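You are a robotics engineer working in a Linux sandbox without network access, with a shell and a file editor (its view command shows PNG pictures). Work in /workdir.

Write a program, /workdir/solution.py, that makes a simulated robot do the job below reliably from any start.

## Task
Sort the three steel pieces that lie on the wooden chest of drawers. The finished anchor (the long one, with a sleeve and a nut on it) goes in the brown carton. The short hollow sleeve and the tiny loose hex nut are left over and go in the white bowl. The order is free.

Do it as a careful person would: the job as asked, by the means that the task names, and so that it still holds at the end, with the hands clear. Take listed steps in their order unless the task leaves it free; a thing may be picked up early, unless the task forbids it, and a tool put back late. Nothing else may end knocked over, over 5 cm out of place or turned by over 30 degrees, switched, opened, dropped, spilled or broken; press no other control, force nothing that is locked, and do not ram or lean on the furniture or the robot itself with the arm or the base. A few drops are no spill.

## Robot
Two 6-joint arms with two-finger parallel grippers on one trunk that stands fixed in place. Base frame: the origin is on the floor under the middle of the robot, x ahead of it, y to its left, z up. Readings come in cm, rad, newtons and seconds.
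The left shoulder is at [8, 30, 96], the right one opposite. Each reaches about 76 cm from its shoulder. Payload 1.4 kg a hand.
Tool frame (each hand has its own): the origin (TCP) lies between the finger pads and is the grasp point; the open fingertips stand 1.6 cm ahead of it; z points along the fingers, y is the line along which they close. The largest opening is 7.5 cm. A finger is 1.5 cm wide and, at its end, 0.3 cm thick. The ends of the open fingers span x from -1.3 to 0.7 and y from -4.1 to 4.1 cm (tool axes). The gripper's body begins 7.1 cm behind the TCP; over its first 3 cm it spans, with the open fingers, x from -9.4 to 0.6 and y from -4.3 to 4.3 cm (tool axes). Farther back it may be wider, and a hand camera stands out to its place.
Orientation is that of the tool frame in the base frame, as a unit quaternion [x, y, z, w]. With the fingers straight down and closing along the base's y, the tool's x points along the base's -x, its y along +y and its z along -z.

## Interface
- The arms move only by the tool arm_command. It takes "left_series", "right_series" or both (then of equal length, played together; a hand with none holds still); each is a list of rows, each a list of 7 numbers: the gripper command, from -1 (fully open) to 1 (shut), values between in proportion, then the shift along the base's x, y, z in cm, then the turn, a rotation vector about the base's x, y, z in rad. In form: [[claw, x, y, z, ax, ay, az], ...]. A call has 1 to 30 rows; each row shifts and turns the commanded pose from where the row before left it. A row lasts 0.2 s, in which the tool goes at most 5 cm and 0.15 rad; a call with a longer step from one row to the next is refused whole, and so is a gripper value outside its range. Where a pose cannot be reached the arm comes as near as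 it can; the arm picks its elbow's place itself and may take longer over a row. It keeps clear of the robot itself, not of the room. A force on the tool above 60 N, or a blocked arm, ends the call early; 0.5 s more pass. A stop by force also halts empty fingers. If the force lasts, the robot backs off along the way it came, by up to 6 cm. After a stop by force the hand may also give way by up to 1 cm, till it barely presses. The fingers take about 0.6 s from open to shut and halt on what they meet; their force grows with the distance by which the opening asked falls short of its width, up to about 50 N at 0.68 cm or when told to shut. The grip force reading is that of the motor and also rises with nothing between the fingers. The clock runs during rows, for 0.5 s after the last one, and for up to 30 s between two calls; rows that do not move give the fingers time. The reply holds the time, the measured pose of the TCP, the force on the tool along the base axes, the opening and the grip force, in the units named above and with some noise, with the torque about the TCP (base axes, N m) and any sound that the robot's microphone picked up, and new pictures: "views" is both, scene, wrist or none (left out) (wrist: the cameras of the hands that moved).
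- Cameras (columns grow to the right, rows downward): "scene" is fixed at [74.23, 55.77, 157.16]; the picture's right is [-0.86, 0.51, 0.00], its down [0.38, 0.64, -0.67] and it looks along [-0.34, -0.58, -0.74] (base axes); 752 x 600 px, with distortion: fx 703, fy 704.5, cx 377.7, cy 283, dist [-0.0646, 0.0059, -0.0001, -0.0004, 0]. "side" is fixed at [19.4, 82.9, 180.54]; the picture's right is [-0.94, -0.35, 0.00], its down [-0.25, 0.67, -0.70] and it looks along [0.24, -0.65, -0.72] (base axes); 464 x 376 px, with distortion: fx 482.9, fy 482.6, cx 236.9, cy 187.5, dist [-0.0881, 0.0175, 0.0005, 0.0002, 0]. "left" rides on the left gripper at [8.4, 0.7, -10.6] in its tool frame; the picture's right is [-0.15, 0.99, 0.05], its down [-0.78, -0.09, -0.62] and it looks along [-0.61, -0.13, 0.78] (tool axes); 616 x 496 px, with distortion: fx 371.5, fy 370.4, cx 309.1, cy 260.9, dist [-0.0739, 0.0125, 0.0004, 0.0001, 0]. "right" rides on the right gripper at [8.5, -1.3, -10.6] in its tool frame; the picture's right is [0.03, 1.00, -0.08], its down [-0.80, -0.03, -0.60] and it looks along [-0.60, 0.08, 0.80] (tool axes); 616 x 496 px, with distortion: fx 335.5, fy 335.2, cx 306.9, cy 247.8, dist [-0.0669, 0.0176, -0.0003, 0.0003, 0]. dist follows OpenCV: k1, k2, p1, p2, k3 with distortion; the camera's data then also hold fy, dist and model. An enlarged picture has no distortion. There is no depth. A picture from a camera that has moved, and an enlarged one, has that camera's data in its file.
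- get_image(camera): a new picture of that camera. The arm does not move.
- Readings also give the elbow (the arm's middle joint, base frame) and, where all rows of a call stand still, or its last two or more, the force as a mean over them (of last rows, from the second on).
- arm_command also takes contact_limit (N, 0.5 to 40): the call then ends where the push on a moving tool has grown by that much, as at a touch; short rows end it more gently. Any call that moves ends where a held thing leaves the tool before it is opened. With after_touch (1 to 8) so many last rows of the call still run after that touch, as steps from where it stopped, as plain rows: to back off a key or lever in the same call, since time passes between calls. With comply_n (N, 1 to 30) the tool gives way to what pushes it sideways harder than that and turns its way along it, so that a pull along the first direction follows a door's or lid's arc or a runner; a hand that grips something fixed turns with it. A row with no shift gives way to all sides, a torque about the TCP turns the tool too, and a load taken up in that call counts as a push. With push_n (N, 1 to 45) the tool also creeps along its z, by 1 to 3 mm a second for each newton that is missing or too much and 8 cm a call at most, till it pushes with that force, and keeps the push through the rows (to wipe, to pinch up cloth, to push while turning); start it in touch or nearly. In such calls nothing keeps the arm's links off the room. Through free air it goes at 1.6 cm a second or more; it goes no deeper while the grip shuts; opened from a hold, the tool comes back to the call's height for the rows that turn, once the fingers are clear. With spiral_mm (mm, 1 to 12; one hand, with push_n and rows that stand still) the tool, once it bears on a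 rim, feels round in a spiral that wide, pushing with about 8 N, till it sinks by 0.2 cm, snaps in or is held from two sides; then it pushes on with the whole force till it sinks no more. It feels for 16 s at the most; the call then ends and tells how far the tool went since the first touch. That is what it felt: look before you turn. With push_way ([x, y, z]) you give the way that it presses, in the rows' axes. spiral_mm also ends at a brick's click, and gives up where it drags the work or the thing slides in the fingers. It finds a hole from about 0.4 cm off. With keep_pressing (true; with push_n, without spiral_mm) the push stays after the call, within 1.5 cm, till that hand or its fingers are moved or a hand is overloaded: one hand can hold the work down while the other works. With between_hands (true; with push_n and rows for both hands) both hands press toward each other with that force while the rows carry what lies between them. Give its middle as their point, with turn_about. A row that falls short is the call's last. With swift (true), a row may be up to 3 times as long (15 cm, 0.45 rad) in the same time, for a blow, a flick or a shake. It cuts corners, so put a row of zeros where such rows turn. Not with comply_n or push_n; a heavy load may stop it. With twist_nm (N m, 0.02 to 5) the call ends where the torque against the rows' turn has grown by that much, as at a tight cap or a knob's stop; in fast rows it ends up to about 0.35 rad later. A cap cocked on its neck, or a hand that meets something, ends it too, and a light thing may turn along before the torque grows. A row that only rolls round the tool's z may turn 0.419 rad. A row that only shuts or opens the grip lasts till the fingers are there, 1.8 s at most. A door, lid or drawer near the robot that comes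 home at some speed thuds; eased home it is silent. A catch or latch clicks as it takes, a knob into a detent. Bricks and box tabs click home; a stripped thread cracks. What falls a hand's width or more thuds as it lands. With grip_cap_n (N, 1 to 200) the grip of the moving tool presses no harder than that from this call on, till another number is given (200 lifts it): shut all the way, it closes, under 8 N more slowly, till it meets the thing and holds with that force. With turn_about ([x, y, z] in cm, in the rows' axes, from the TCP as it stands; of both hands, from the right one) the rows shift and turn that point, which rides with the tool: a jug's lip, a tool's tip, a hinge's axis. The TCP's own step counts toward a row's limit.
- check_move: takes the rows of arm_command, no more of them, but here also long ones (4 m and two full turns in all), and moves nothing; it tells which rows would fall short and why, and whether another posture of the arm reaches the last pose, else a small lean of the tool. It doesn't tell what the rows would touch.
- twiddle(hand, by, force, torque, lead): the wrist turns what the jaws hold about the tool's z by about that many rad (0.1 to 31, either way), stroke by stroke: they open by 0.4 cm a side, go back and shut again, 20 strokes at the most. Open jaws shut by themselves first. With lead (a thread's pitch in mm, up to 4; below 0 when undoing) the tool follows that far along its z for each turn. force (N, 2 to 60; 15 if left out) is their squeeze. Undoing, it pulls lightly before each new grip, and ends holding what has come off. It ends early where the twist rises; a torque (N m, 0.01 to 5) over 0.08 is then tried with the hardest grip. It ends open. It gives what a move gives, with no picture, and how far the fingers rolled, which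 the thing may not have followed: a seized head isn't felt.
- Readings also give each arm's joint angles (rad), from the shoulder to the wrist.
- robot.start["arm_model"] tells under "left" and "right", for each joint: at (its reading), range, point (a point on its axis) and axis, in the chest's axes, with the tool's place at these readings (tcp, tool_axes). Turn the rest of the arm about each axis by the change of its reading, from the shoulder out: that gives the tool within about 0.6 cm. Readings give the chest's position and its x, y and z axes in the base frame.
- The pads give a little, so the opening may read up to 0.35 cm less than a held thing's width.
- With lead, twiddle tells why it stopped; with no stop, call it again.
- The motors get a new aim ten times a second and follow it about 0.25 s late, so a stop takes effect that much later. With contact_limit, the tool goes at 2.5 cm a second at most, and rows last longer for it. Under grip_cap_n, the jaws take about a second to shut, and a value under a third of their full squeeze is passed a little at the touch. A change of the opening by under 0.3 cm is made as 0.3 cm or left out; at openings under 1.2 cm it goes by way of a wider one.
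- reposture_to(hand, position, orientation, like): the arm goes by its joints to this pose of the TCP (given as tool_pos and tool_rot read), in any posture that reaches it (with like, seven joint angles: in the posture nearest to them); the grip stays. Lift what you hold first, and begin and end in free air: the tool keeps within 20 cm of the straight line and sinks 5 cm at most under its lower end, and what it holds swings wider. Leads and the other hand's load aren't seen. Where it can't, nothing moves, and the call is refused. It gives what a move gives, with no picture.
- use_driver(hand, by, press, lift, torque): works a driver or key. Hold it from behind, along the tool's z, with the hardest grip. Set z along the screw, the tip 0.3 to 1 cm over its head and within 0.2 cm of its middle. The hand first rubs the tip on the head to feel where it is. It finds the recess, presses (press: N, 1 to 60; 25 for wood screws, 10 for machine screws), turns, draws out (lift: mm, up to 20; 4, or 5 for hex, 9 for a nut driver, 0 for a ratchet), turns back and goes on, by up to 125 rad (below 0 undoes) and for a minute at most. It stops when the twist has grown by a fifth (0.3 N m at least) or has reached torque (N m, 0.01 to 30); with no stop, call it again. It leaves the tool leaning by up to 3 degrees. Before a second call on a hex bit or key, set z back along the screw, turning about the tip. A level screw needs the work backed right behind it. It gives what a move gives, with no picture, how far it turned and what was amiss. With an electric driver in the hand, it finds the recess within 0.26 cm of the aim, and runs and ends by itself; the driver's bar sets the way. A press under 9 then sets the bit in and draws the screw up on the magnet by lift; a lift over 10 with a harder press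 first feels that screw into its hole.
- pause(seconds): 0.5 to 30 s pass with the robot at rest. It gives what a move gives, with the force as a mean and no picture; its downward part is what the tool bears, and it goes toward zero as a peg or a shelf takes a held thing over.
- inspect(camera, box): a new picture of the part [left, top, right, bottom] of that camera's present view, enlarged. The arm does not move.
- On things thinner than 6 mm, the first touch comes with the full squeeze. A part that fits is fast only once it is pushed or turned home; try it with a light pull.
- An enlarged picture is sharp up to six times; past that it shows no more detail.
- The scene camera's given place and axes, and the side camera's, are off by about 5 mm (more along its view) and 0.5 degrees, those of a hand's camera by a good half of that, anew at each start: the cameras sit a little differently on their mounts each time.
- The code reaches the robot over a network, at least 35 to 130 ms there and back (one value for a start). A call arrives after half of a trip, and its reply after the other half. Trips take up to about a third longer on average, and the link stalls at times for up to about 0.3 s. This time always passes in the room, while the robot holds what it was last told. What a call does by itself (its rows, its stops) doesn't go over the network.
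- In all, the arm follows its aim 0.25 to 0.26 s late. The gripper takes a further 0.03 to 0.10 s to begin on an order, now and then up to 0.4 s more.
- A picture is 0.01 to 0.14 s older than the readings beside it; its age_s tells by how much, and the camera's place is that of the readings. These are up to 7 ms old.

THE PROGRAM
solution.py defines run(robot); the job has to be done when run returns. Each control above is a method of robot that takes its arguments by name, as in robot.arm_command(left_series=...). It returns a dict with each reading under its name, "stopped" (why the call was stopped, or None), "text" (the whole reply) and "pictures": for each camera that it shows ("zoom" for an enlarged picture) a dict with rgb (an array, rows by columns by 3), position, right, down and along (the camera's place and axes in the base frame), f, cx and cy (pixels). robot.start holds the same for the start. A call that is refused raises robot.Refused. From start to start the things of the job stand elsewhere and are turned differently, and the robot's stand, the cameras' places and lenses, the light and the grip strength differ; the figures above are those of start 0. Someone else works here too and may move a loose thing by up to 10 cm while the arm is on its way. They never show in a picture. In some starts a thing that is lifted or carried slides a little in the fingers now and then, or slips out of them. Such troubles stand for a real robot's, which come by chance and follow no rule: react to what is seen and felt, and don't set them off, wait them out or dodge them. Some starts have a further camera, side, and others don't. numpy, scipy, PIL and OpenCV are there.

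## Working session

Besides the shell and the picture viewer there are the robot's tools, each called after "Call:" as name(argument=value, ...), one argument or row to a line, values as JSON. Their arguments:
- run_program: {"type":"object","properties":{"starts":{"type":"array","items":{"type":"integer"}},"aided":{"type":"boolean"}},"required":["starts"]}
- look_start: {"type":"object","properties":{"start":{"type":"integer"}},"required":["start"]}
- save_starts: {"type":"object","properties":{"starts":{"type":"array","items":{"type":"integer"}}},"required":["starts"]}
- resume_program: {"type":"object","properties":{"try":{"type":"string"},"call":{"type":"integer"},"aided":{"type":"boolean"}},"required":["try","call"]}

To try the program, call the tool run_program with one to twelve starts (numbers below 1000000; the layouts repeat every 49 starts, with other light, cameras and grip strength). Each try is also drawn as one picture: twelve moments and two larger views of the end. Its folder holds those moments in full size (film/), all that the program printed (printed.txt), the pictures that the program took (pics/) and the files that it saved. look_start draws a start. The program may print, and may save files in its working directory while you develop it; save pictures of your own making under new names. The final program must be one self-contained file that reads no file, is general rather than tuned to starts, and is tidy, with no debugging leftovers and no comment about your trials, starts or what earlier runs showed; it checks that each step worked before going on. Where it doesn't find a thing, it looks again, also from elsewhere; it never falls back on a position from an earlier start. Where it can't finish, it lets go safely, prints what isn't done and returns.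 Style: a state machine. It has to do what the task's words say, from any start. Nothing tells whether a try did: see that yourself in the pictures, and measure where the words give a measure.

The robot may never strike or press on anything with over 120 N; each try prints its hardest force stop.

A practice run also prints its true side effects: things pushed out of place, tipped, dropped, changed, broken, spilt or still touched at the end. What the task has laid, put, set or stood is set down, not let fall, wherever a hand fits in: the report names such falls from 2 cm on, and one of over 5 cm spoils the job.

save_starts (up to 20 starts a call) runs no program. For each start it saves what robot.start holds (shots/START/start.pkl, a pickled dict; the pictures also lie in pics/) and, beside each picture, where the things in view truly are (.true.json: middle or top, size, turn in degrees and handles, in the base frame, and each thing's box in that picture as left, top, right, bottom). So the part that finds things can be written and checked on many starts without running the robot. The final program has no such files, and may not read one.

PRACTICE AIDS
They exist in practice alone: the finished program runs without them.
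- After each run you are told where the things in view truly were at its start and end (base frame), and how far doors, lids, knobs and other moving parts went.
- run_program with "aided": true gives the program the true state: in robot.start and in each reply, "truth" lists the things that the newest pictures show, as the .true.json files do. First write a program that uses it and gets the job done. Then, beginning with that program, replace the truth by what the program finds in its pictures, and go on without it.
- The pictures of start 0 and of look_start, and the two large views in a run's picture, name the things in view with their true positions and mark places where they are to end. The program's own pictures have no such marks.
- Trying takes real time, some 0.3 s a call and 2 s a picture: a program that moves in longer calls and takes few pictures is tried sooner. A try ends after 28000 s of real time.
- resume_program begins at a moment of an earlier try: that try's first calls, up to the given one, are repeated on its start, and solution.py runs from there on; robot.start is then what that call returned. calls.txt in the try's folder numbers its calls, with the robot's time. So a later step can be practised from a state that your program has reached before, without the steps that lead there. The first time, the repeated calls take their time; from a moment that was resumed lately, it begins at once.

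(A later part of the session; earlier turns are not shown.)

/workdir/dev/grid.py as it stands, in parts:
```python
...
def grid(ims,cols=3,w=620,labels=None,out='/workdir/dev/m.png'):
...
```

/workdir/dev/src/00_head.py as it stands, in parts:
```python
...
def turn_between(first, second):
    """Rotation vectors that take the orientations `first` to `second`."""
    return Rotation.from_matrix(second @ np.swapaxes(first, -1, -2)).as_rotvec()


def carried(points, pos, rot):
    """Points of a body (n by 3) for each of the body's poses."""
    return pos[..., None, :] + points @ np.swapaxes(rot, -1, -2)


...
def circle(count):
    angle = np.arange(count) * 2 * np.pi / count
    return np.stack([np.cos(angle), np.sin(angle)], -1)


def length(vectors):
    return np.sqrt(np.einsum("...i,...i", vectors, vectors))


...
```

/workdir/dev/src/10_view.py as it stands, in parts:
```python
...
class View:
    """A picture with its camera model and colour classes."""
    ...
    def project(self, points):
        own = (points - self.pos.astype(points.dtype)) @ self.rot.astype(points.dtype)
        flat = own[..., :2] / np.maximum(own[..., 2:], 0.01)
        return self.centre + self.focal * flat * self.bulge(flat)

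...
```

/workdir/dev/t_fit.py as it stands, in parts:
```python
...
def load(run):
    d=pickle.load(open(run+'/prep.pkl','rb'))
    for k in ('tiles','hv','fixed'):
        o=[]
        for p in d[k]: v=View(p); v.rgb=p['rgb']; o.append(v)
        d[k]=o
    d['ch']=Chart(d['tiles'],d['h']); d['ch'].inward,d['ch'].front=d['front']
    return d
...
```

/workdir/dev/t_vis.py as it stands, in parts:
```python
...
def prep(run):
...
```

```bash
cd /workdir; cat dev/x2.py dev/x3.py dev/t_vis.py dev/t_fit.py dev/tab.py dev/sub.py dev/grid.py dev/lib.py
```

```text
import pickle
LOG=[]
class Arm:
    def __init__(s,robot,hand):
        s.robot,s.hand=robot,hand; s.ch=Chain(robot.start,hand); s.read(robot.start); s.cmd=s.q.copy(); s.grip=-1
    def read(s,r):
        s.r=r; s.q=s.ch.angles(r[s.hand+'_joint angles']); s.pos=np.array(r[s.hand+'_tool_pos'])
    def go(s,q,tag,views='none',width=None,step=2.5,**kw):
        if width is not None: s.grip=1-2*width/7.5
        if (q<s.ch.low).any() or (q>s.ch.high).any() or q[2]<0.15: print('LIMIT',tag,q); return
        P,R=s.ch.forward(np.linspace(s.cmd,q,20))
        L=np.linalg.norm(np.diff(P,axis=0),axis=1).sum(); A=Rotation.from_matrix(R[1:]@R[:-1].transpose(0,2,1)).magnitude().sum()
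        n=min(29,int(max(L/step,A/0.1))+1)
        P,R=s.ch.forward(np.linspace(s.cmd,q,n+1))
        rows=np.c_[[s.grip]*n,np.diff(P,axis=0),Rotation.from_matrix(R[1:]@R[:-1].transpose(0,2,1)).as_rotvec()].tolist()+[[s.grip,0,0,0,0,0,0]]
        r=s.robot.arm_command(**{s.hand+'_series':rows},views=views,**kw); s.cmd=q.copy(); s.read(r)
        LOG.append(dict(tag=tag,hand=s.hand,cmd=q.copy(),q=s.q.copy(),r=r))
        print(tag,s.hand,r['stopped'],[k for k in r if 'reach' in k],'lag',(1000*(q-s.q)).round(),'cmd',P[-1].round(2),'pos',s.pos,'F',r[s.hand+'_ft_force'],'w',r[s.hand+'_grip_width'],r[s.hand+'_finger_force'])
        return r
    def to(s,p,R,tag,views='none',n=0,**kw):
        q=s.ch.inverse(np.array(p,float),R)
        r=s.go(q,tag,views if n==0 else 'none',**kw)
        for i in range(n): r=s.go(s.cmd+q-s.q,tag+'+',views if i==n-1 else 'none')
        return r
def run(robot):
    np.set_printoptions(suppress=True,linewidth=200)
    try: main(robot)
    finally: pickle.dump(LOG,open('log.pkl','wb'))
def zoom(robot,P,tag):
    p=robot.start['pictures']['scene']; q=np.array(P,float)-p['position']
    u=p['cx']+p['f']*(q@p['right'])/(q@p['along']); v=p['cy']+p['f']*(q@p['down'])/(q@p['along'])
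    box=[int(max(0,u.min())),int(max(0,v.min())),int(min(751,u.max())),int(min(599,v.max()))]
    try: LOG.append(dict(tag=tag,r=robot.inspect(camera='scene',box=box)))
    except robot.Refused as e: print(e)
def main(robot):
    LOG.append(dict(tag='start',r=robot.start))
    T={t['name']:t for t in robot.start['truth']}
    h=T['cereal bowl']['foot_top_z'][0]
    L,R=Arm(robot,'left'),Arm(robot,'right'); d=np.radians
    print(L.ch.links,L.ch.tool,L.ch.low,L.ch.high,L.ch.sign,R.ch.tool,R.ch.sign)
    L.to([L.pos[0]-2,L.pos[1],100],attitude(0,d(10)),'up'); L.to([25,30,108],attitude(0,d(15)),'park')
    R.to([25,R.pos[1],R.pos[2]],attitude(0,0),'back'); R.to([25,-30,108],attitude(0,d(15)),'park',views='both')
    for x in (36,56):
        for y in (-42,-4): zoom(robot,[[x+a,y+b,h] for a in (0,22) for b in (0,40)],'tile')
    A,S,N,B,C=[np.array(T[n]['centre']) for n in ('finished anchor','anchor sleeve','hex nut','cereal bowl','packing carton')]
    L.to([38,16,110],attitude(d(-10),d(30)),'survey','wrist')
    L.to([36,12,106],attitude(d(-35),d(20)),'survey','wrist')
    for k in (8,4,2): L.to(A+[-0.6*k,0,k+0.8],attitude(0,d(25)),'anchor','wrist',n=2,width=4)
    L.to([36,16,108],attitude(d(-10),d(25)),'survey','wrist',width=0)
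    L.to([22,38,104],attitude(0,d(15)),'park')
    R.to([36,-18,110],attitude(d(10),d(30)),'survey','wrist')
    R.to([34,-14,106],attitude(d(35),d(20)),'survey','wrist')
    for tilt in (15,30,45):
        for k in (6,3,1): R.to([N[0]-0.6*max(k-1,0),N[1],h+1.7+k],attitude(0,d(tilt)),f'nut{tilt}','wrist',n=2,width=4)
        for i in range(10):
            p,r=R.ch.forward(R.cmd); R.to(p+[0,0,-0.3],r,f'down{tilt}','wrist' if i%2 else 'none')
        zoom(robot,[R.pos+a for a in ([4,4,4],[-4,-4,-3],[4,-4,0],[-4,4,0])],'touch')
        R.to([N[0]-3,N[1],h+8],attitude(0,d(tilt)),'up')
    cam=robot.start['pictures']['scene']['position']
    p=np.array([42,-2,h+14.]); y=(cam-p)/np.linalg.norm(cam-p)
    if y[1]<0: y=-y
    z=np.array([0.8,0,-0.6]); z-=y*(y@z); z/=np.linalg.norm(z); M=np.c_[np.cross(y,z),y,z]
    R.to([38,-10,h+16],attitude(0,d(40)),'pre',width=0.3)
    R.to(p,M,'side','wrist',n=2,width=0.3)
    zoom(robot,[p+M@a for a in ([11,0,3],[-15,0,3],[11,0,-29],[-15,0,-29])],'sideview')
    zoom(robot,[p+M@a for a in ([3,0,3],[-6,0,3],[3,0,-5],[-6,0,-5])],'sideview2')
import pickle
LOG=[]
class Arm:
    def __init__(s,robot,hand):
        s.robot,s.hand=robot,hand; s.ch=Chain(robot.start,hand); s.read(robot.start); s.cmd=s.q.copy(); s.grip=-1
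    def read(s,r):
        s.r=r; s.q=s.ch.angles(r[s.hand+'_joint angles']); s.pos=np.array(r[s.hand+'_tool_pos'])
    def go(s,q,tag,views='none',width=None,step=2.5,**kw):
        if width is not None: s.grip=1-2*width/7.5
        if (q<s.ch.low).any() or (q>s.ch.high).any() or q[2]<0.15: print('LIMIT',tag,q); return
        P,R=s.ch.forward(np.linspace(s.cmd,q,20))
        L=np.linalg.norm(np.diff(P,axis=0),axis=1).sum(); A=Rotation.from_matrix(R[1:]@R[:-1].transpose(0,2,1)).magnitude().sum()
        n=min(29,int(max(L/step,A/0.1))+1)
        P,R=s.ch.forward(np.linspace(s.cmd,q,n+1))
        rows=np.c_[[s.grip]*n,np.diff(P,axis=0),Rotation.from_matrix(R[1:]@R[:-1].transpose(0,2,1)).as_rotvec()].tolist()+[[s.grip,0,0,0,0,0,0]]
        r=s.robot.arm_command(**{s.hand+'_series':rows},views=views,**kw); s.cmd=q.copy(); s.read(r)
        LOG.append(dict(tag=tag,hand=s.hand,cmd=q.copy(),q=s.q.copy(),r=r))
        if r['stopped'] or [k for k in r if 'reach' in k]: print(tag,s.hand,r['stopped'],[k for k in r if 'reach' in k],'lag',(1000*(q-s.q)).round(),'cmd',P[-1].round(2),'pos',s.pos,'F',r[s.hand+'_ft_force'],'w',r[s.hand+'_grip_width'],r[s.hand+'_finger_force'])
        return r
    def to(s,p,R,tag,views='none',n=0,**kw):
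        q=s.ch.inverse(np.array(p,float),R)
        r=s.go(q,tag,views if n==0 else 'none',**kw)
        for i in range(n): r=s.go(s.cmd+q-s.q,tag+'+',views if i==n-1 else 'none')
        return r
def run(robot):
    np.set_printoptions(suppress=True,linewidth=200)
    try: main(robot)
    finally: pickle.dump(LOG,open('log.pkl','wb'))
def zoom(robot,P,tag):
    p=robot.start['pictures']['scene']; q=np.array(P,float)-p['position']
    u=p['cx']+p['f']*(q@p['right'])/(q@p['along']); v=p['cy']+p['f']*(q@p['down'])/(q@p['along'])
    box=[int(max(0,u.min())),int(max(0,v.min())),int(min(751,u.max())),int(min(599,v.max()))]
    try: LOG.append(dict(tag=tag,r=robot.inspect(camera='scene',box=box)))
    except robot.Refused as e: print(e)

def main(robot):
    LOG.append(dict(tag='start',r=robot.start))
    L,R=Arm(robot,'left'),Arm(robot,'right'); d=np.radians
    L.to([L.pos[0]-1,L.pos[1],max(L.pos[2],101)],attitude(0,d(12)),'up')
    R.to([min(R.pos[0],27),R.pos[1],R.pos[2]],attitude(0,d(3)),'back')
    P=lambda az:np.array([d(az),-0.35,1.55,1.68,0,0])
    S=lambda az:np.array([d(az),-0.1,1.17,1.72,0,0])
    L.go(P(0),'park'); R.go(P(10),'park','scene')
    h=86
    for x in (34,55):
        for y in (-42,-4): zoom(robot,[[x+a,y+b,h] for a in (0,25) for b in (0,42)],'tile')
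    LOG.append(dict(tag='side',r=robot.get_image(camera='side'))) if 'side' in robot.start['pictures'] else print('no side')
    R.go(S(42),'survey','wrist'); R.go(S(14),'survey','wrist')
    L.go(S(-42),'survey','wrist'); L.go(S(-14),'survey','wrist')
import glob,sys,time,pickle
exec(''.join(open(f).read() for f in sorted(glob.glob('/workdir/dev/src/[012]*.py'))))
from tab import truth
from grid import grid
np.set_printoptions(suppress=True,linewidth=200,precision=2)
cv2.setNumThreads(1)
def prep(run):
    L=pickle.load(open(f'{run}/log.pkl','rb')); T=truth(int(run.split('start')[1])%49)
    for e in L:
        for t in e['r'].get('truth',[]): T[t['name']]=t
    h=T['cereal bowl']['foot_top_z'][0]; t=time.time()
    def V(p): v=View(p); v.rgb=p['rgb']; return v
    tiles=[V(e['r']['pictures']['zoom']) for e in L if e['tag']=='tile']
    hv=[V(e['r']['pictures'][e['hand']]) for e in L if e['tag']=='survey']
    fixed=[V(e['r']['pictures'][c]) for e in L[1:] for c in ('scene','side') if c in e['r']['pictures']]
    hh=find_height(tiles,hv); t1=time.time()-t
    ch=Chart(tiles,hh); reg=[ch.register(v) for v in hv]; ok=[v for v in reg if v]
    ch.find_front(ok)
    yaw=T['anchor sleeve']['yaw']+90; s=h/85
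    print(run[-7:],'h',h,round(hh-h,2),[None if v is None else round(float(np.degrees(length(turn_between(u.rot,v.rot)))),1) for u,v in zip(hv,reg)],'yaw',yaw,np.degrees(np.arcsin(ch.inward[1])).round(1),'depth',[float((ch.depth(np.array(T[n]['centre']))/s).round(1)) for n in ('anchor sleeve','finished anchor')],round(t1,1),round(time.time()-t,1))
    return dict(T=T,ch=ch,tiles=tiles,hv=ok,fixed=fixed)
if __name__=='__main__':
    for run in sorted(glob.glob('/workdir/runs/005_*'))[int(sys.argv[1])::2]:
        d=prep(run)
        pickle.dump(dict(T=d['T'],h=d['ch'].height,front=(d['ch'].inward,d['ch'].front),**{k:[dict(rgb=v.rgb,position=v.pos,right=v.rot[:,0],down=v.rot[:,1],along=v.rot[:,2],f=v.focal[0],fy=v.focal[1],cx=v.centre[0],cy=v.centre[1],dist=v.dist) for v in d[k]] for k in ('tiles','hv','fixed')}),open(run+'/prep.pkl','wb'))
from t_vis import *
def load(run):
    d=pickle.load(open(run+'/prep.pkl','rb'))
    for k in ('tiles','hv','fixed'):
        o=[]
        for p in d[k]: v=View(p); v.rgb=p['rgb']; o.append(v)
        d[k]=o
    d['ch']=Chart(d['tiles'],d['h']); d['ch'].inward,d['ch'].front=d['front']
    return d
def draw(v,things):
    im=v.rgb[:,:,::-1].copy()
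    for t in things:
        if t.state is None: continue
        P=carried(t.lines[:,0],t.pos,spin(2,t.state[2])*t.size)
        for u in v.project(P): cv2.circle(im,tuple(np.clip(u,-99,9999).round().astype(int).tolist()),1,(0,0,255),-1)
    return im
if __name__=='__main__':
  for run in sorted(glob.glob('/workdir/runs/005_*'))[int(sys.argv[1])::2]:
    d=load(run); T=d['T']; views=d['fixed']+d['hv']; o=[run[-7:]]
    things=[Box('packing carton','card',[5.82,4.37,5.33]),Bowl('cereal bowl','pale',[7.45,7.45,6.9]),Bin('parts bin','yellow',[11.85,7.45,12.55]),Lamp('desk lamp','pale',[8.4,8.4,1.6])]
    for t in things:
        t0=time.time(); t.find(views,d['ch'])
        if t.name=='desk lamp':
            S=T['anchor sleeve']; s=S['foot_top_z'][0]/85; c=np.array(S['centre'])+s*spin(2,np.radians(S['yaw']+90))@[27.8,-14.3,0]; sz=np.array([16.8*s,16.8*s,1.6]); yaw=0
        else: c=T[t.name]['centre']; sz=np.array(T[t.name]['size']); yaw=T[t.name]['yaw']
        if t.name=='parts bin': sz=sz[[1,0,2]]; yaw+=90
        if t.state is None: o+=['|',t.name,'NONE',t.score]; continue
        o+=['|',round(float(t.score),1),(t.state[:2]-c[:2]).round(1)]+([round((np.degrees(t.state[2])-yaw+90)%180-90),(t.size*[2,2,1]-sz).round(1)] if isinstance(t,Box) else [round(t.size[0]*2-sz[0],1)])+[f'{time.time()-t0:.1f}s']
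    print(*o)
    grid([draw(v,things) for v in views],3,616,out=run+'/fit.png')
import json,glob,pickle,numpy as np
def truth(i):
    T={}
    for f in glob.glob(f'/workdir/shots/{i}/pics/*.true.json'):
        for t in json.load(open(f))['things']: T[t['name']]=t
    return T
if __name__=='__main__':
  names=set()
  for i in range(37):
    T=truth(i); names|=set(T)
    s=pickle.load(open(f'shots/{i}/start.pkl','rb'))
    def f(n,sz=False):
        if n not in T: return '-'
        t=T[n]; return f"{t['centre'][0]:.0f},{t['centre'][1]:.0f} y{t.get('yaw',999):.0f}"+(f" t{t.get('tilt')}" if sz else '')
    print(i,'z',T['cereal bowl']['foot_top_z'][0],'A',f('finished anchor'),'|C',f('packing carton'),'|S',f('anchor sleeve',1),'|N',f('hex nut',1),'|B',f('cereal bowl'),'|bin',f('parts bin'),'|L',f('desk lamp'),'|D',f('top chest drawer'), 'side' in s['pictures'], np.round(s['left_tool_pos']).astype(int),np.round(s['right_tool_pos']).astype(int))
  print(names)
  for n in names:
    a=np.array([truth(i)[n]['size'] for i in range(37) if n in truth(i)]); print(n,a.min(0),a.max(0),a.mean(0).round(2))
def sub(f,a,b):
    f=f if '/' in f else '/workdir/dev/src/'+f
    s=open(f).read()
    if '…' in a:
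        p,q=a.split('…'); assert s.count(p)==1,(s.count(p),p); i=s.index(p); j=s.index(q,i+len(p)) if q else len(s)
        s=s[:i]+b+s[j:]
    else:
        assert s.count(a)==1,(s.count(a),a); s=s.replace(a,b)
    open(f,'w').write(s)
import sys,cv2,numpy as np
def grid(ims,cols=3,w=620,labels=None,out='/workdir/dev/m.png'):
    o=[];h=int(w*0.8)
    for i,im in enumerate(ims):
        s=min(w/im.shape[1],h/im.shape[0]); im=cv2.resize(im,None,fx=s,fy=s,interpolation=cv2.INTER_AREA if s<1 else cv2.INTER_CUBIC)[:h,:w]
        if im.ndim==2: im=np.dstack([im]*3)
        c=np.zeros((h,w,3),np.uint8); c[:im.shape[0],:im.shape[1]]=im
        if labels: cv2.putText(c,str(labels[i]),(4,16),0,0.5,(0,0,255),1,cv2.LINE_AA)
        o.append(c)
    while len(o)%cols: o.append(o[0]*0)
    cv2.imwrite(out,np.vstack([np.hstack(o[i:i+cols]) for i in range(0,len(o),cols)]))
if __name__=='__main__':
    fs=sys.argv[3:]
    g=(255*(np.arange(256)/255)**0.7).astype(np.uint8)
    grid([g[cv2.imread(f)] for f in fs],int(sys.argv[1]),int(sys.argv[2]),[f.split('/')[-1] for f in fs])
import numpy as np, cv2, pickle
from scipy.spatial.transform import Rotation as Rot
from grid import grid
from tab import truth
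class Cam:
    def __init__(s,p):
        s.rgb=p['rgb']; s.pos=np.array(p['position'],float)
        u,_,vt=np.linalg.svd(np.array([p['right'],p['down'],p['along']],float).T); s.R=u@vt
        s.K=np.array([[p['f'],0,p['cx']],[0,p.get('fy',p['f']),p['cy']],[0,0,1.]]); s.d=np.array(p.get('dist',np.zeros(5)),float)
    def proj(s,P):
        q=(np.asarray(P,float)-s.pos)@s.R; z=np.maximum(q[...,2],1e-3); x=q[...,0]/z; y=q[...,1]/z
        r2=np.minimum(x*x+y*y,3); k=1+s.d[0]*r2+s.d[1]*r2*r2
        xd=x*k+2*s.d[2]*x*y+s.d[3]*(r2+2*x*x); yd=y*k+s.d[2]*(r2+2*y*y)+2*s.d[3]*x*y
        return np.stack([s.K[0,0]*xd+s.K[0,2],s.K[1,1]*yd+s.K[1,2]],-1)
    def ray(s,uv):
        uv=np.asarray(uv,float); n=cv2.undistortPoints(uv.reshape(-1,1,2),s.K,s.d).reshape(uv.shape)
        return np.concatenate([n,np.ones(uv.shape[:-1]+(1,))],-1)@s.R.T
    def hit(s,uv,z):
        r=s.ray(uv); return s.pos+r*((z-s.pos[2])/r[...,2:3])
    def ortho(s,z,x0=35,x1=85,y0=-45,y1=40,res=0.1,im=None):
        X,Y=np.meshgrid(np.arange(x1,x0,-res),np.arange(y1,y0,-res),indexing='ij')
        uv=s.proj(np.dstack([X,Y,X*0+z])).astype(np.float32)
        return cv2.remap(s.rgb if im is None else im,uv[...,0],uv[...,1],cv2.INTER_LINEAR)
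def start(i): return pickle.load(open(f'/workdir/shots/{i}/start.pkl','rb'))
```

```bash
cd /workdir; ls runs/005_start25 runs/005_start25/pics runs/004_start2/pics; python dev/grid.py 3 620 $(ls runs/005_start25/pics/*.png | tail -10)
```

```text
runs/004_start2/pics:
000_left.json
000_left.png
000_right.json
000_right.png
000_scene.json
000_scene.png
000_side.json
000_side.png
005_right.json
005_right.png
005_scene.json
005_scene.png
006_zoom.json
006_zoom.png
007_zoom.json
007_zoom.png
008_zoom.json
008_zoom.png
009_zoom.json
009_zoom.png
010_left.json
010_left.png
011_left.json
011_left.png
015_left.json
015_left.png
018_left.json
018_left.png
022_left.json
022_left.png
023_left.json
023_left.png
026_right.json
026_right.png
028_right.json
028_right.png
032_right.json
032_right.png
035_right.json
035_right.png
039_right.json
039_right.png
041_right.json
041_right.png
043_right.json
043_right.png
046_right.json
046_right.png
048_right.json
048_right.png
050_right.json
050_right.png
052_zoom.json
052_zoom.png
056_right.json
056_right.png
060_right.json
060_right.png
064_right.json
064_right.png
066_right.json
066_right.png
068_right.json
068_right.png
071_right.json
071_right.png
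073_right.json
073_right.png
075_right.json
075_right.png
076_zoom.json
076_zoom.png
081_right.json
081_right.png
085_right.json
085_right.png
088_right.json
088_right.png
090_right.json
090_right.png
093_right.json
093_right.png
095_right.json
095_right.png
097_right.json
097_right.png
100_right.json
100_right.png
101_zoom.json
101_zoom.png
107_right.json
107_right.png
108_zoom.json
108_zoom.png
109_zoom.json
109_zoom.png

runs/005_start25:
calls.txt
film
film.png
fit.png
log.pkl
pics
prep.pkl
printed.txt
solution.py

runs/005_start25/pics:
000_left.json
000_left.png
000_right.json
000_right.png
000_scene.json
000_scene.png
000_side.json
000_side.png
005_scene.json
005_scene.png
006_zoom.json
006_zoom.png
007_zoom.json
007_zoom.png
008_zoom.json
008_zoom.png
009_zoom.json
009_zoom.png
010_side.json
010_side.png
011_right.json
011_right.png
012_right.json
012_right.png
013_left.json
013_left.png
015_left.json
015_left.png
```

View /workdir/dev/m.png

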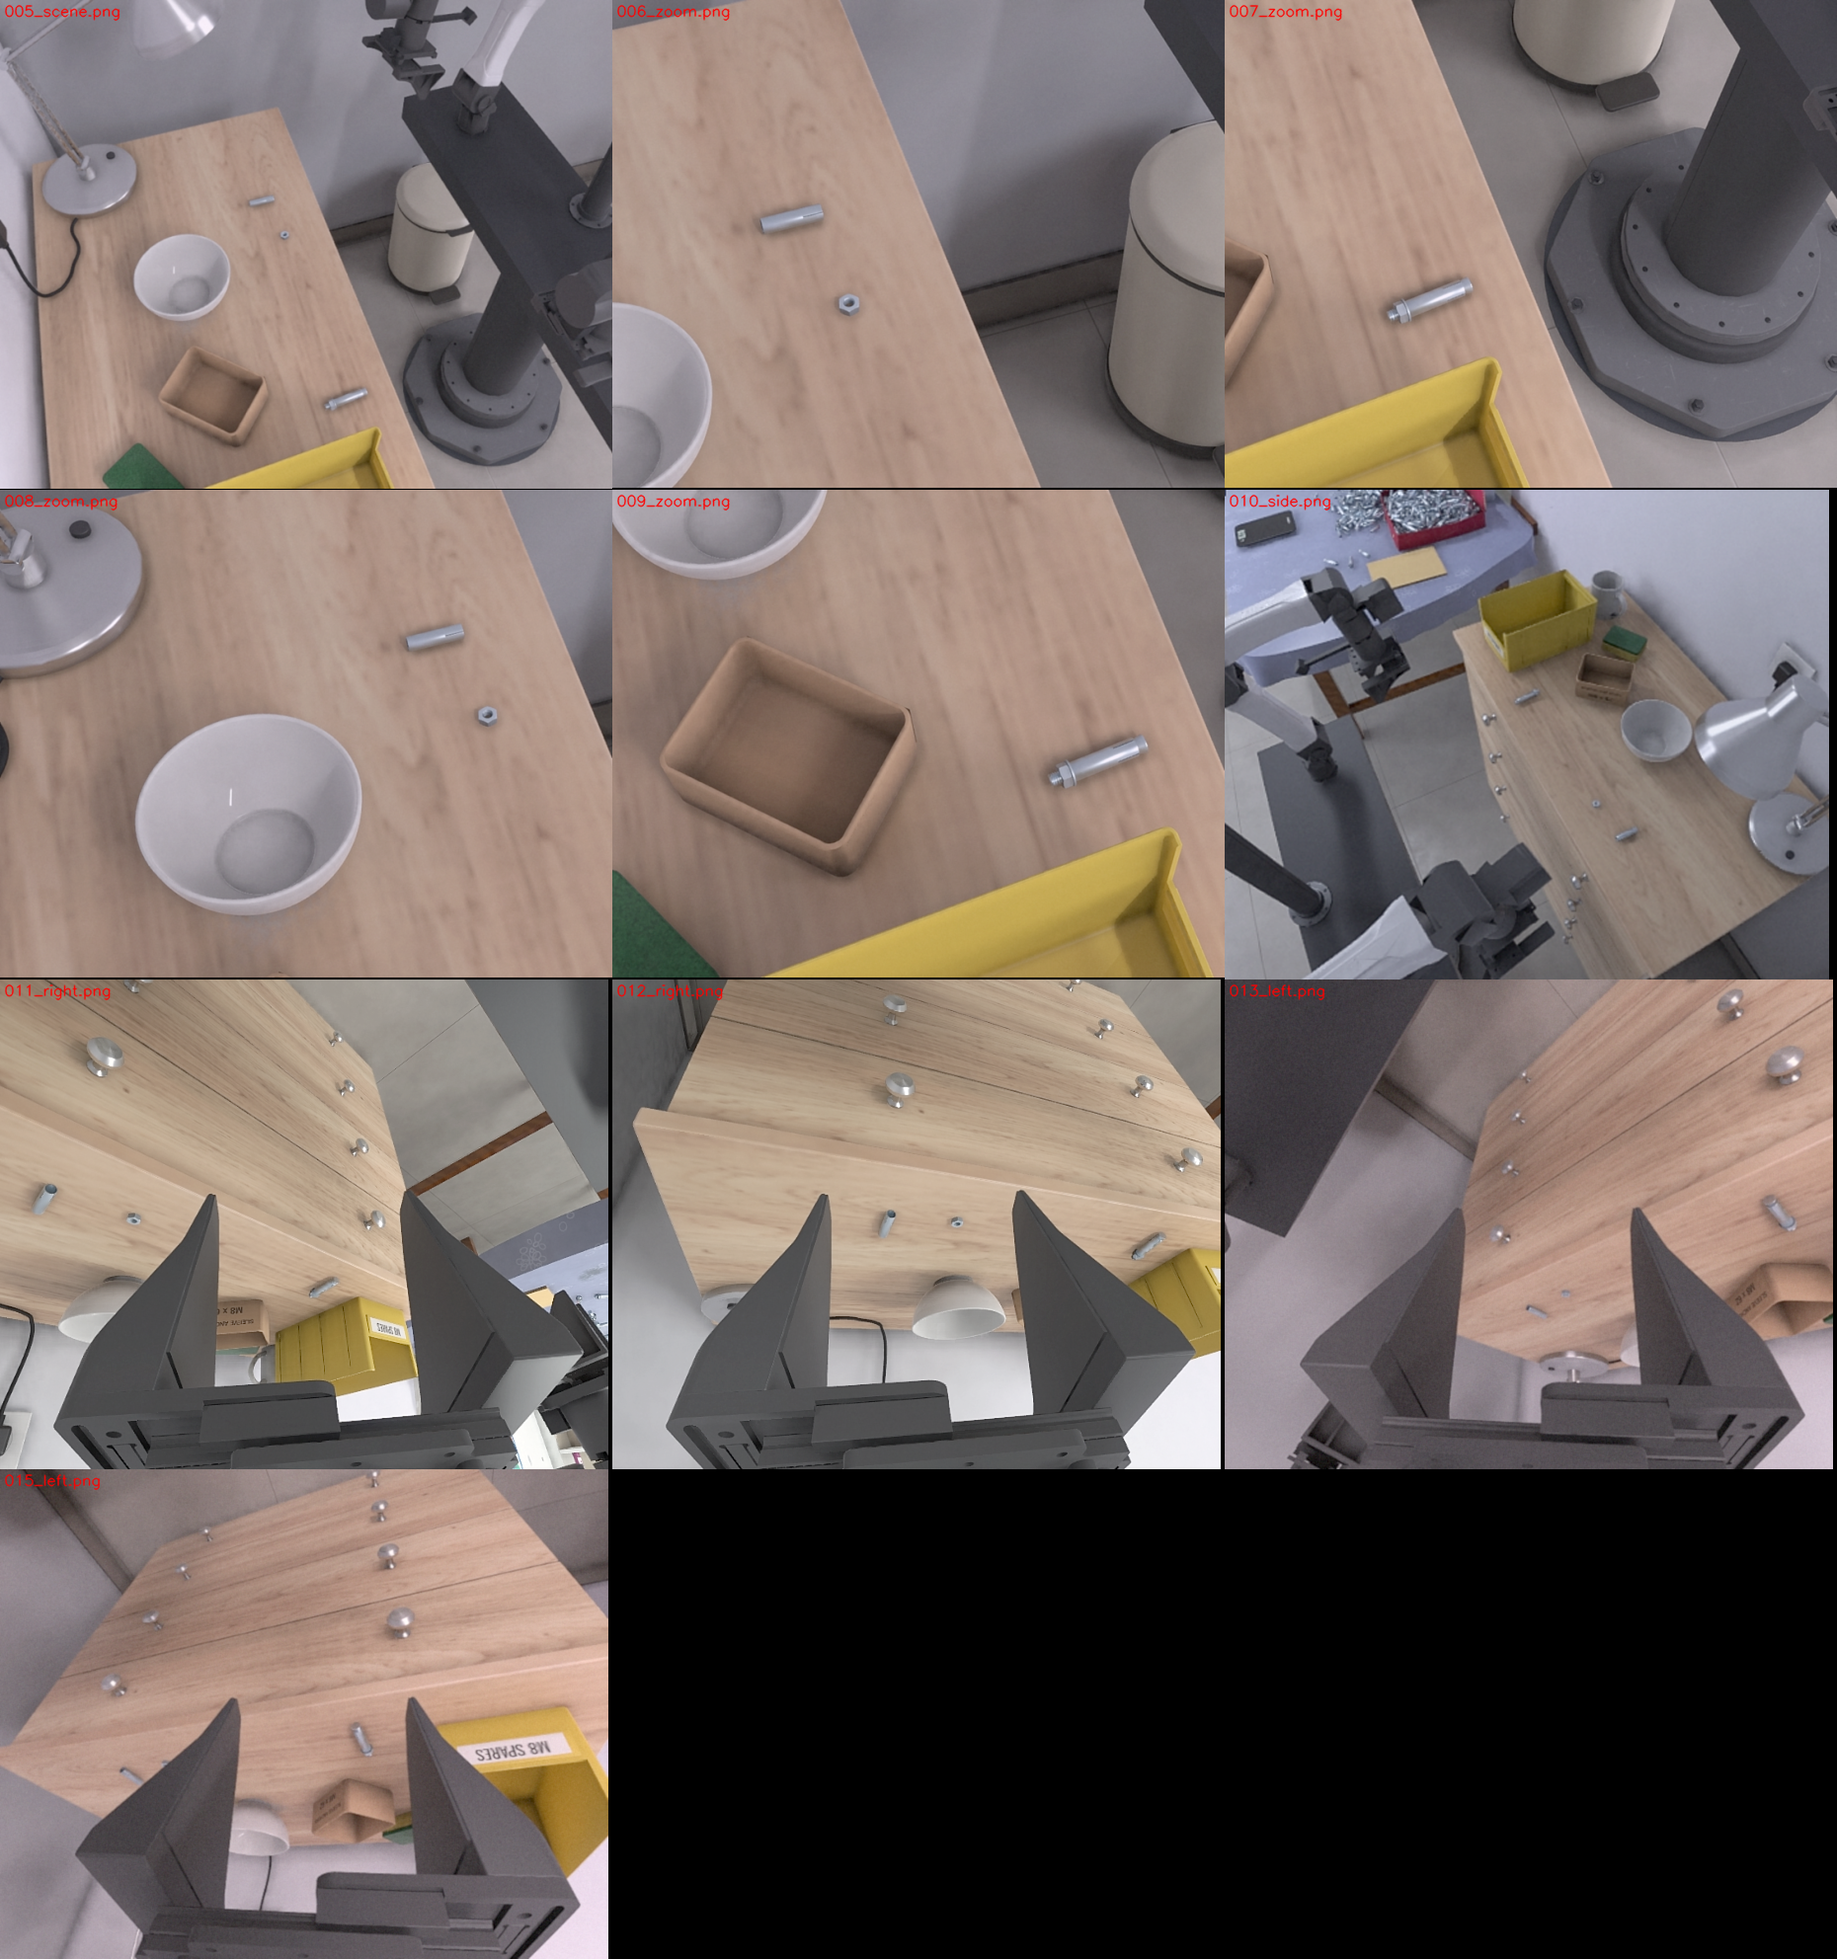

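```bash
cd /workdir/dev; cat > t_err.py <<'E'
from t_vis import *
for run in sorted(glob.glob('/workdir/runs/005_*')):
    L=pickle.load(open(f'{run}/log.pkl','rb')); d=pickle.load(open(run+'/prep.pkl','rb'))
    o=[]
    for e in L:
        if e['tag']!='survey': continue
        p=e['r']['pictures'][e['hand']]
        for q in d['hv']:
            if (q['rgb']==p['rgb']).all():
                A=np.array([p['right'],p['down'],p['along']]).T; B=np.array([q['right'],q['down'],q['along']]).T
                w=turn_between(A,B); r=A[:,0]*[1,1,0]; r/=length(r); F=np.array([r,np.cross(r,UP),UP])
                o+=[e['hand'][0],np.degrees(F@w).round(1),(F@(q['position']-np.array(p['position']))).round(1)]
    print(run[-7:],*o)
E
python t_err.py
```

```text
_start1 r [-0.4 -2.6  0.2] [ 0.2  0.9 -0.1] r [-0.5 -2.6  0.2] [0.6 0.4 0. ] l [ 3.1 -0.5  3.4] [ 0.9  0.2 -0.1]
start17 r [ 0.   1.5 -0.1] [-0.8 -3.8  0.1] r [-0.4  1.8  0.2] [-2.6 -2.8 -0.1] l [ 3.5 -0.2  3.9] [-1.1  0.6 -0.9] l [ 3.8 -0.6  3.5] [-1.5  0.4 -0.5]
start18 r [ 2.2 -3.6 -0.9] [ 0.1  1.2 -0. ] r [ 2.1 -3.3 -0.7] [1.  1.1 0. ] l [ 1.8 -0.5  0.4] [ 1.4 -0.6  0.2] l [ 1.4 -0.8  0.1] [ 1.4 -0.1  0.2]
start19 r [ 2.3 -5.4  2. ] [-0.9  2.1 -0.1] r [ 2.  -4.9  2.4] [ 0.4  1.9 -0. ] l [ 0.1  1.6 -5.1] [ 1.9  0.8 -0.4] l [-0.3  1.1 -5.4] [ 1.4  1.1 -0.4]
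start23 r [-3.4 -1.8  0.7] [1.1 1.8 0.2] r [-3.8 -1.4  1.1] [1.  0.8 0.3] l [-0.3 -0.2  1.9] [ 0.5 -0.1 -0.1] l [-0.1 -0.4  2.2] [-0.3  0.4  0.5]
start25 r [ 1.5  0.4 -2.1] [1.2 1.1 0. ] r [ 1.3  0.7 -1.9] [1.9 0.5 0. ]
start30 r [-1.2 -0.2  0.1] [ 0.2 -0.2 -0.2] r [-1.8 -0.   0.5] [-0.3 -0.5 -0.1] l [ 0.3 -0.4  0.1] [ 0.2  0.7 -0.5] l [ 0.  -0.9 -0. ] [-0.4  0.7 -0.5]
start31 r [ 2.5 -1.5  0.6] [-0.1 -0.4  0. ] r [ 2.1 -1.4  0.6] [ 0.3 -0.1 -0.1] l [1.2 0.4 0.2] [-0.  -0.5 -0.1] l [ 0.9  0.  -0.1] [ 0.1 -0.8  0. ]
start36 r [-1.7 -2.  -1.1] [ 1.3 -1.5 -0. ] r [-1.9 -1.6 -0.9] [ 0.5 -2.   0.1] l [ 1.6  0.3 -2.5] [-0.3 -0.   0.1] l [ 1.4  0.1 -2.8] [-0.7 -0.3  0.2]
start49 r [-1.8 -2.8  1.2] [0.4 0.8 0. ] r [-2.  -2.1  1.5] [0.2 0.4 0.2] l [ 1.6  1.1 -1. ] [ 1.2  0.6 -0.8] l [ 1.7  0.7 -1. ] [ 0.6  0.9 -0.2]
_start5 r [-0.4 -2.1  1.1] [ 1.7 -0.3  0.1] r [-0.7 -1.5  1.6] [ 1.1 -1.4  0.1] l [ 1.2  0.4 -1.2] [ 0.2 -1.3  0.5] l [ 1.   0.2 -1.6] [ 0.6 -1.1  0.5]
_start7 l [-0.3  0.3  3.2] [-1.8 -0.1 -0.4] l [-0.4  0.1  3.1] [-1.9 -0.5 -0.5]
```

```bash
cd /workdir; python dev/grid.py 3 616 runs/004_start2/pics/{015_left,022_left,032_right,039_right,048_right,056_right,064_right,073_right}.png runs/004_start2/pics/076_zoom.png; grep -E "down(15|30)|nut30" runs/004_start2/printed.txt | cut -c1-170
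```

```text
down15 right None [] lag [ -4.  12.   6. -10.  -6.  -2.] cmd [ 48.62 -10.46  86.01] pos [ 48.66 -10.3   86.7 ] F [-0.4, 0.2, 0.8] w 4.0 0.1
down15 right None [] lag [-6. 14.  7. -9. -6. -2.] cmd [ 48.62 -10.46  85.71] pos [ 48.64 -10.28  86.51] F [0.9, -0.2, 2.0] w 4.0 0.2
down15 right None [] lag [ -4.  14.   8. -10.  -6.  -2.] cmd [ 48.62 -10.46  85.41] pos [ 48.68 -10.3   86.16] F [-0.8, 0.3, 1.5] w 4.0 0.0
down15 right None [] lag [-4. 13.  4. -8. -6. -2.] cmd [ 48.62 -10.46  85.11] pos [ 48.66 -10.3   85.79] F [-1.1, -0.4, 1.9] w 4.0 0.1
down15 right None [] lag [ -4.  15.  11. -15.  -6.  -2.] cmd [ 48.62 -10.46  84.81] pos [ 48.69 -10.29  85.75] F [-0.6, 0.2, 2.4] w 4.0 0.3
down15 right None [] lag [ -4.  18.  18. -25.  -6.  -2.] cmd [ 48.62 -10.46  84.51] pos [ 48.69 -10.3   85.74] F [0.9, 1.9, 5.3] w 4.02 1.1
down15 right None [] lag [ -4.  22.  25. -35.  -6.  -2.] cmd [ 48.62 -10.46  84.21] pos [ 48.69 -10.3   85.74] F [1.5, 1.7, 6.4] w 4.02 0.6
down15 right None [] lag [ -4.  25.  30. -43.  -6.  -2.] cmd [ 48.62 -10.46  83.91] pos [ 48.69 -10.3   85.73] F [4.2, 3.0, 7.5] w 4.02 0.3
down15 right None [] lag [ -4.  28.  37. -52.  -6.  -2.] cmd [ 48.62 -10.46  83.61] pos [ 48.69 -10.3   85.71] F [4.4, 3.0, 8.8] w 4.0 0.2
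down15 right None [] lag [ -4.  34.  37. -57.  -6.  -2.] cmd [ 48.62 -10.46  83.31] pos [ 48.69 -10.3   85.7 ] F [4.6, 4.0, 9.7] w 4.0 0.1
nut30 right None [] lag [  2. -13.   8.  -6.  -0.   2.] cmd [ 45.5 -10.3  91.9] pos [ 45.49 -10.37  91.51] F [7.5, 4.3, 1.0] w 4.0 0.1
nut30+ right None [] lag [  4. -14.   9.  -6.   2.   4.] cmd [ 45.44 -10.22  92.24] pos [ 45.54 -10.33  91.86] F [5.2, 1.9, 0.5] w 4.0 0.0
nut30+ right None [] lag [  4. -13.   6.  -5.   3.   6.] cmd [ 45.39 -10.18  92.25] pos [ 45.44 -10.31  91.9 ] F [4.3, 1.6, 0.1] w 4.0 0.0
nut30 right None [] lag [-4. 13. -4. -8. -6. -8.] cmd [ 47.3 -10.3  88.9] pos [ 47.09 -10.25  89.29] F [-2.0, -1.3, 1.5] w 4.0 0.0
nut30+ right None [] lag [ -4.  10.  -1. -11.  -8.  -8.] cmd [ 47.53 -10.32  88.51] pos [ 47.28 -10.29  88.81] F [-3.8, -1.5, -0.9] w 4.0 0.1
nut30+ right None [] lag [-5.  7.  0. -1. -7. -3.] cmd [ 47.52 -10.28  88.58] pos [ 47.51 -10.13  88.88] F [-0.7, 0.0, 0.2] w 4.0 0.0
nut30 right None [] lag [-3.  6. -6. -9. -3. -4.] cmd [ 48.5 -10.3  86.9] pos [ 48.15 -10.31  86.97] F [-7.0, -2.9, 0.4] w 4.0 0.0
nut30+ right None [] lag [ -7.  10.  -2. -10.  -6.  -5.] cmd [ 48.84 -10.27  86.85] pos [ 48.49 -10.18  87.06] F [-4.6, -1.9, 0.3] w 4.0 0.0
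nut30+ right None [] lag [-4. 11. -1. -7. -8. -5.] cmd [ 48.8  -10.43  86.6 ] pos [ 48.66 -10.35  87.03] F [-3.1, -1.0, 0.8] w 4.0 0.1
down30 right None [] lag [-4. 12.  5. -6. -8. -4.] cmd [ 48.8  -10.43  86.3 ] pos [ 48.88 -10.32  86.97] F [-0.6, 0.2, 1.7] w 4.0 0.1
down30 right None [] lag [ -4.  13.   7. -10.  -8.  -4.] cmd [ 48.8  -10.43  86.  ] pos [ 48.92 -10.25  86.78] F [0.2, 0.8, 1.8] w 4.0 0.0
down30 right None [] lag [ -4.  14.  10. -10.  -8.  -4.] cmd [ 48.8  -10.43  85.7 ] pos [ 48.95 -10.24  86.56] F [0.0, 0.6, 1.8] w 4.0 0.1
down30 right None [] lag [-3. 14.  5. -7. -8. -4.] cmd [ 48.8  -10.43  85.4 ] pos [ 48.89 -10.32  86.15] F [0.9, 0.7, 1.6] w 4.0 0.1
down30 right None [] lag [-3. 14.  4. -5. -8. -4.] cmd [ 48.8  -10.43  85.1 ] pos [ 48.9  -10.31  85.83] F [0.9, -0.3, 1.6] w 4.0 0.0
down30 right None [] lag [-3. 13.  6. -7. -8. -4.] cmd [ 48.8  -10.43  84.8 ] pos [ 48.96 -10.32  85.58] F [0.9, 0.9, 2.5] w 4.0 0.1
down30 right None [] lag [ -3.  18.  12. -15.  -8.  -2.] cmd [ 48.8  -10.43  84.5 ] pos [ 48.97 -10.32  85.56] F [0.0, 0.7, 4.8] w 4.0 0.3
down30 right None [] lag [ -3.  25.  13. -21.  -8.  -2.] cmd [ 48.8  -10.43  84.2 ] pos [ 48.97 -10.32  85.55] F [1.2, 1.5, 6.0] w 4.0 0.1
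down30 right None [] lag [ -4.  30.  18. -31.  -8.  -2.] cmd [ 48.8  -10.43  83.9 ] pos [ 48.96 -10.31  85.54] F [-0.8, 0.3, 6.9] w 4.0 0.0
down30 right None [] lag [ -4.  34.  22. -38. -12.  -2.] cmd [ 48.8  -10.43  83.6 ] pos [ 48.98 -10.3   85.52] F [-1.3, 0.6, 9.0] w 4.0 0.1
```

View /workdir/dev/m.png

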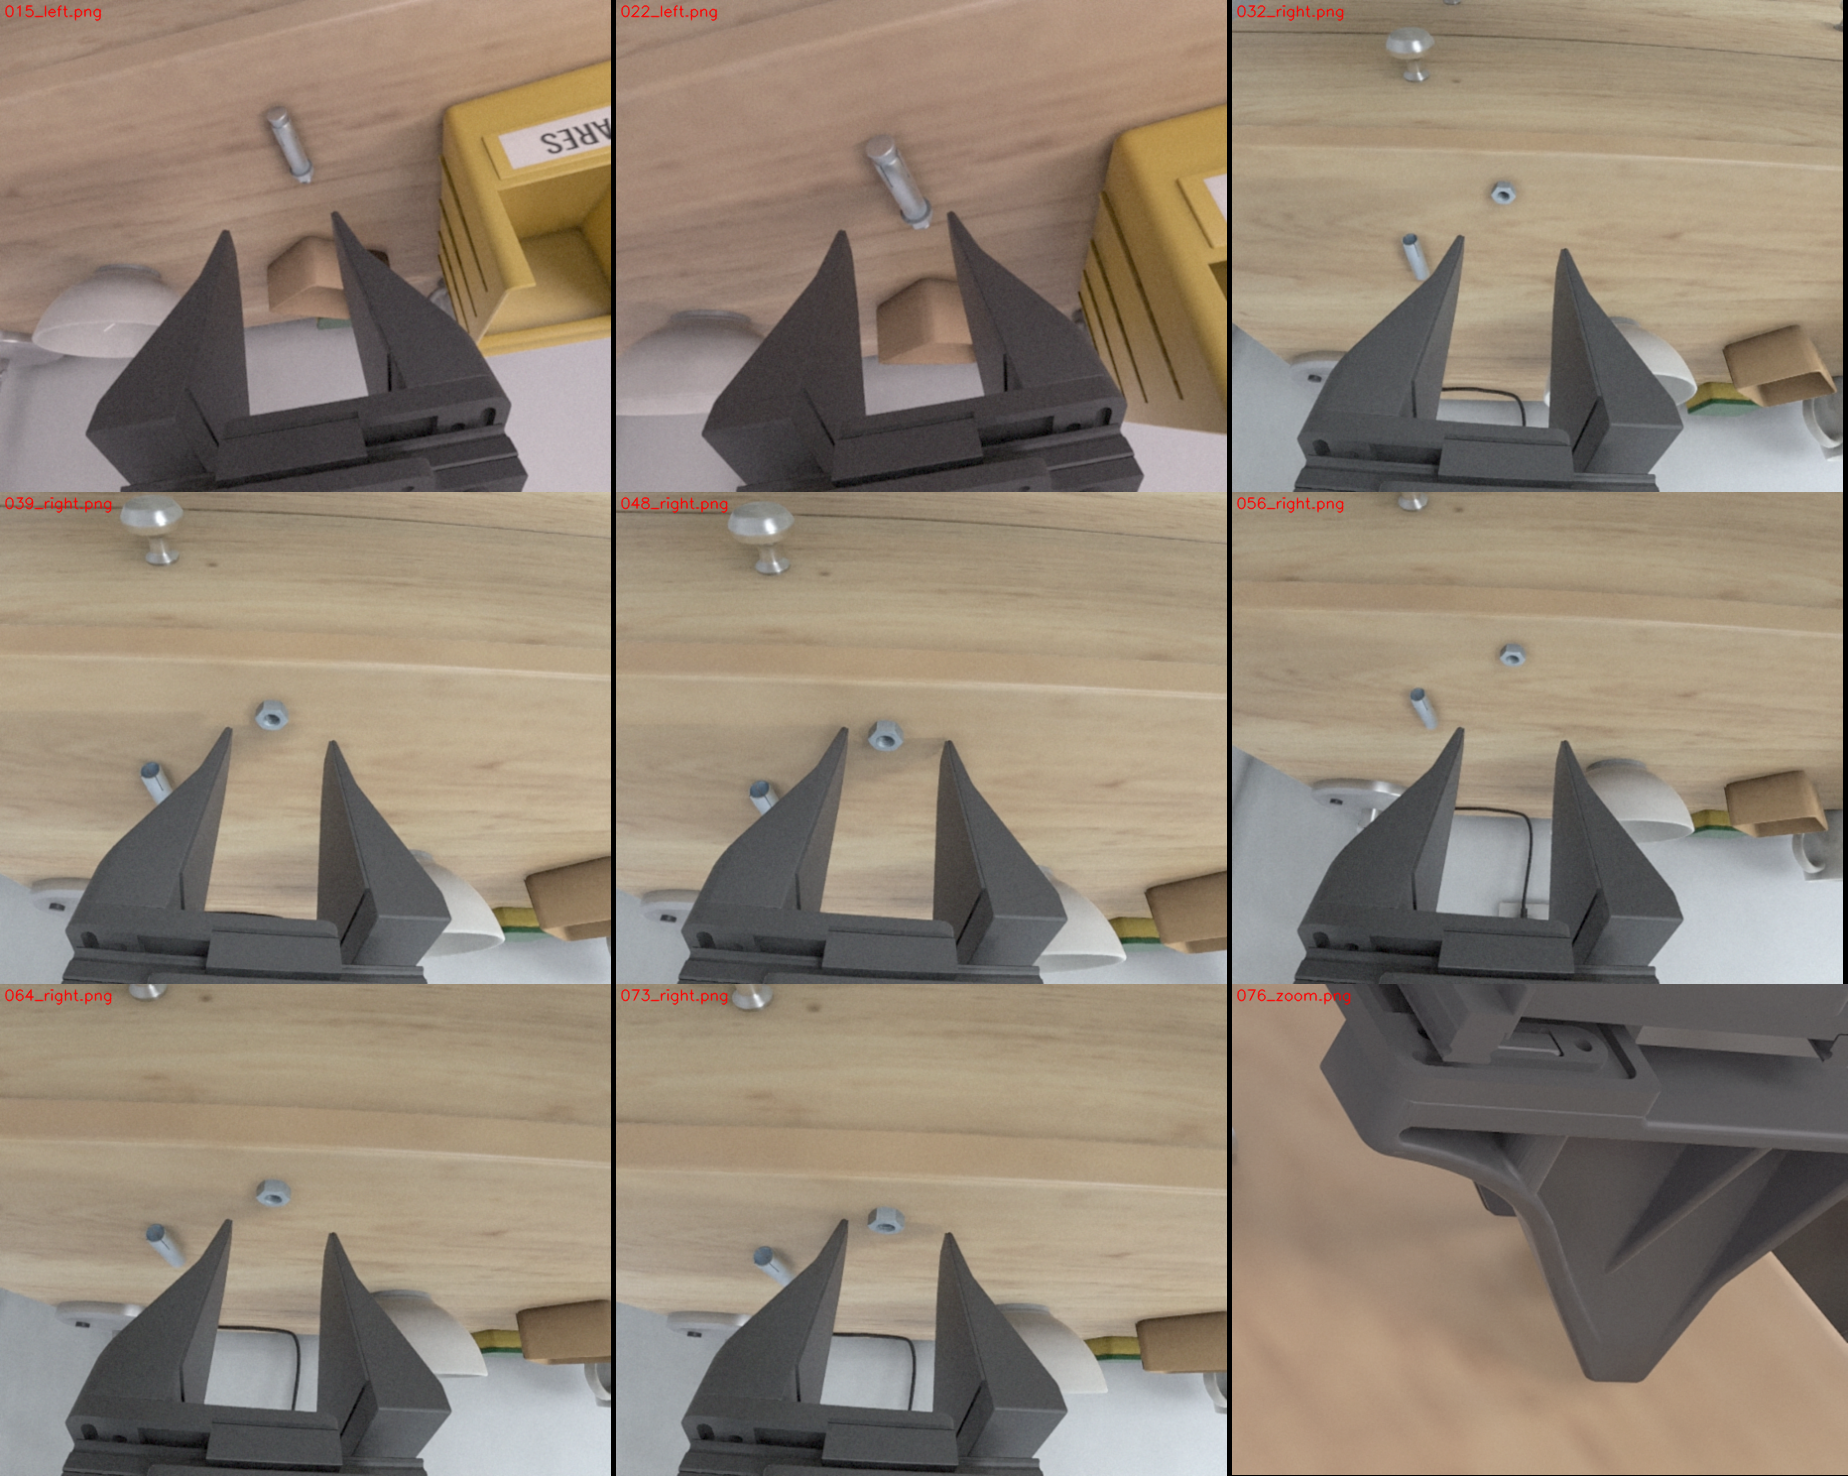

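```bash
cd /workdir/dev; cat > t_tip.py <<'E'
from t_vis import *
ims=[];E=[]
for run in sorted(glob.glob('/workdir/runs/005_*')):
    L=pickle.load(open(f'{run}/log.pkl','rb')); o=[]
    for e in [e for e in L if e['tag']=='survey'][1::2]:
        r=e['r']; H=e['hand']; p=r['pictures'][H]; v=View(p); R=Rotation.from_quat(r[H+'_tool_rot']).as_matrix(); w=r[H+'_grip_width']
        P=carried(np.array([[0.55,s*(w/2+0.15),1.55] for s in (-1,1)]),np.array(r[H+'_tool_pos']),R); U=v.project(P); ee=[]
        for u,q in zip(U,P):
            c=u.round().astype(int); m=(v.light[c[1]-18:c[1]+18,c[0]-18:c[0]+18]<-0.6); ys,xs=np.nonzero(m)
            t=np.array([xs[ys<=ys.min()+1].mean(),ys.min()-0.5])+c-18
            ee.append((t-u)/v.focal*((q-v.pos)@v.rot[:,2]))
            im=cv2.resize(p['rgb'][c[1]-25:c[1]+25,c[0]-30:c[0]+30,::-1],None,fx=3,fy=3); cv2.circle(im,(90,75),2,(0,0,255),-1); ims.append(im)
        o+=[H[0],np.array(ee).ravel().round(2)]; E.append(np.ravel(ee))
    print(run[-7:],*o)
print(np.median(E,0),np.std(E,0))
grid(ims,8,180)
E
python t_tip.py
```

```text
_start1 r [ 0.14 -0.39  0.35 -0.39] l [-0.01  0.03  0.19 -0.01]
start17 r [-0.19  0.18 -0.45  0.19] l [-0.35 -0.02 -0.11 -0.08]
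start18 r [-0.1   0.07 -0.01  0.07] l [-0.15  0.   -0.2  -0.01]
start19 r [-0.09  0.22  0.1   0.24] l [-0.07  0.13 -0.41 -0.7 ]
start23 r [0.02 0.04 0.22 0.09] l [-0.1   0.17 -0.48 -0.74]
start25 r [0.1  0.07 0.37 0.1 ] l [-0.25 -0.13  0.12 -0.07]
start30 r [0.2  0.38 0.23 0.41] l [-0.37  0.49 -0.17  0.49]
start31 r [-0.14 -0.26 -0.1  -0.25] l [-0.39 -0.01 -0.41  0.07]
start36 r [-0.03  0.35 -0.17  0.31] l [-0.    0.18  0.06  0.17]
start49 r [-0.14 -0.36 -0.12 -0.31] l [-0.3   0.21 -0.8  -0.56]
_start5 r [-0.14  0.19 -0.05  0.18] l [-0.04 -0.14  0.02 -0.11]
_start7 r [ 0.1  -0.44  0.24 -0.44] l [-0.25  0.07 -0.07  0.06]
[-0.1   0.07 -0.06  0.03] [0.16 0.23 0.28 0.32]
```

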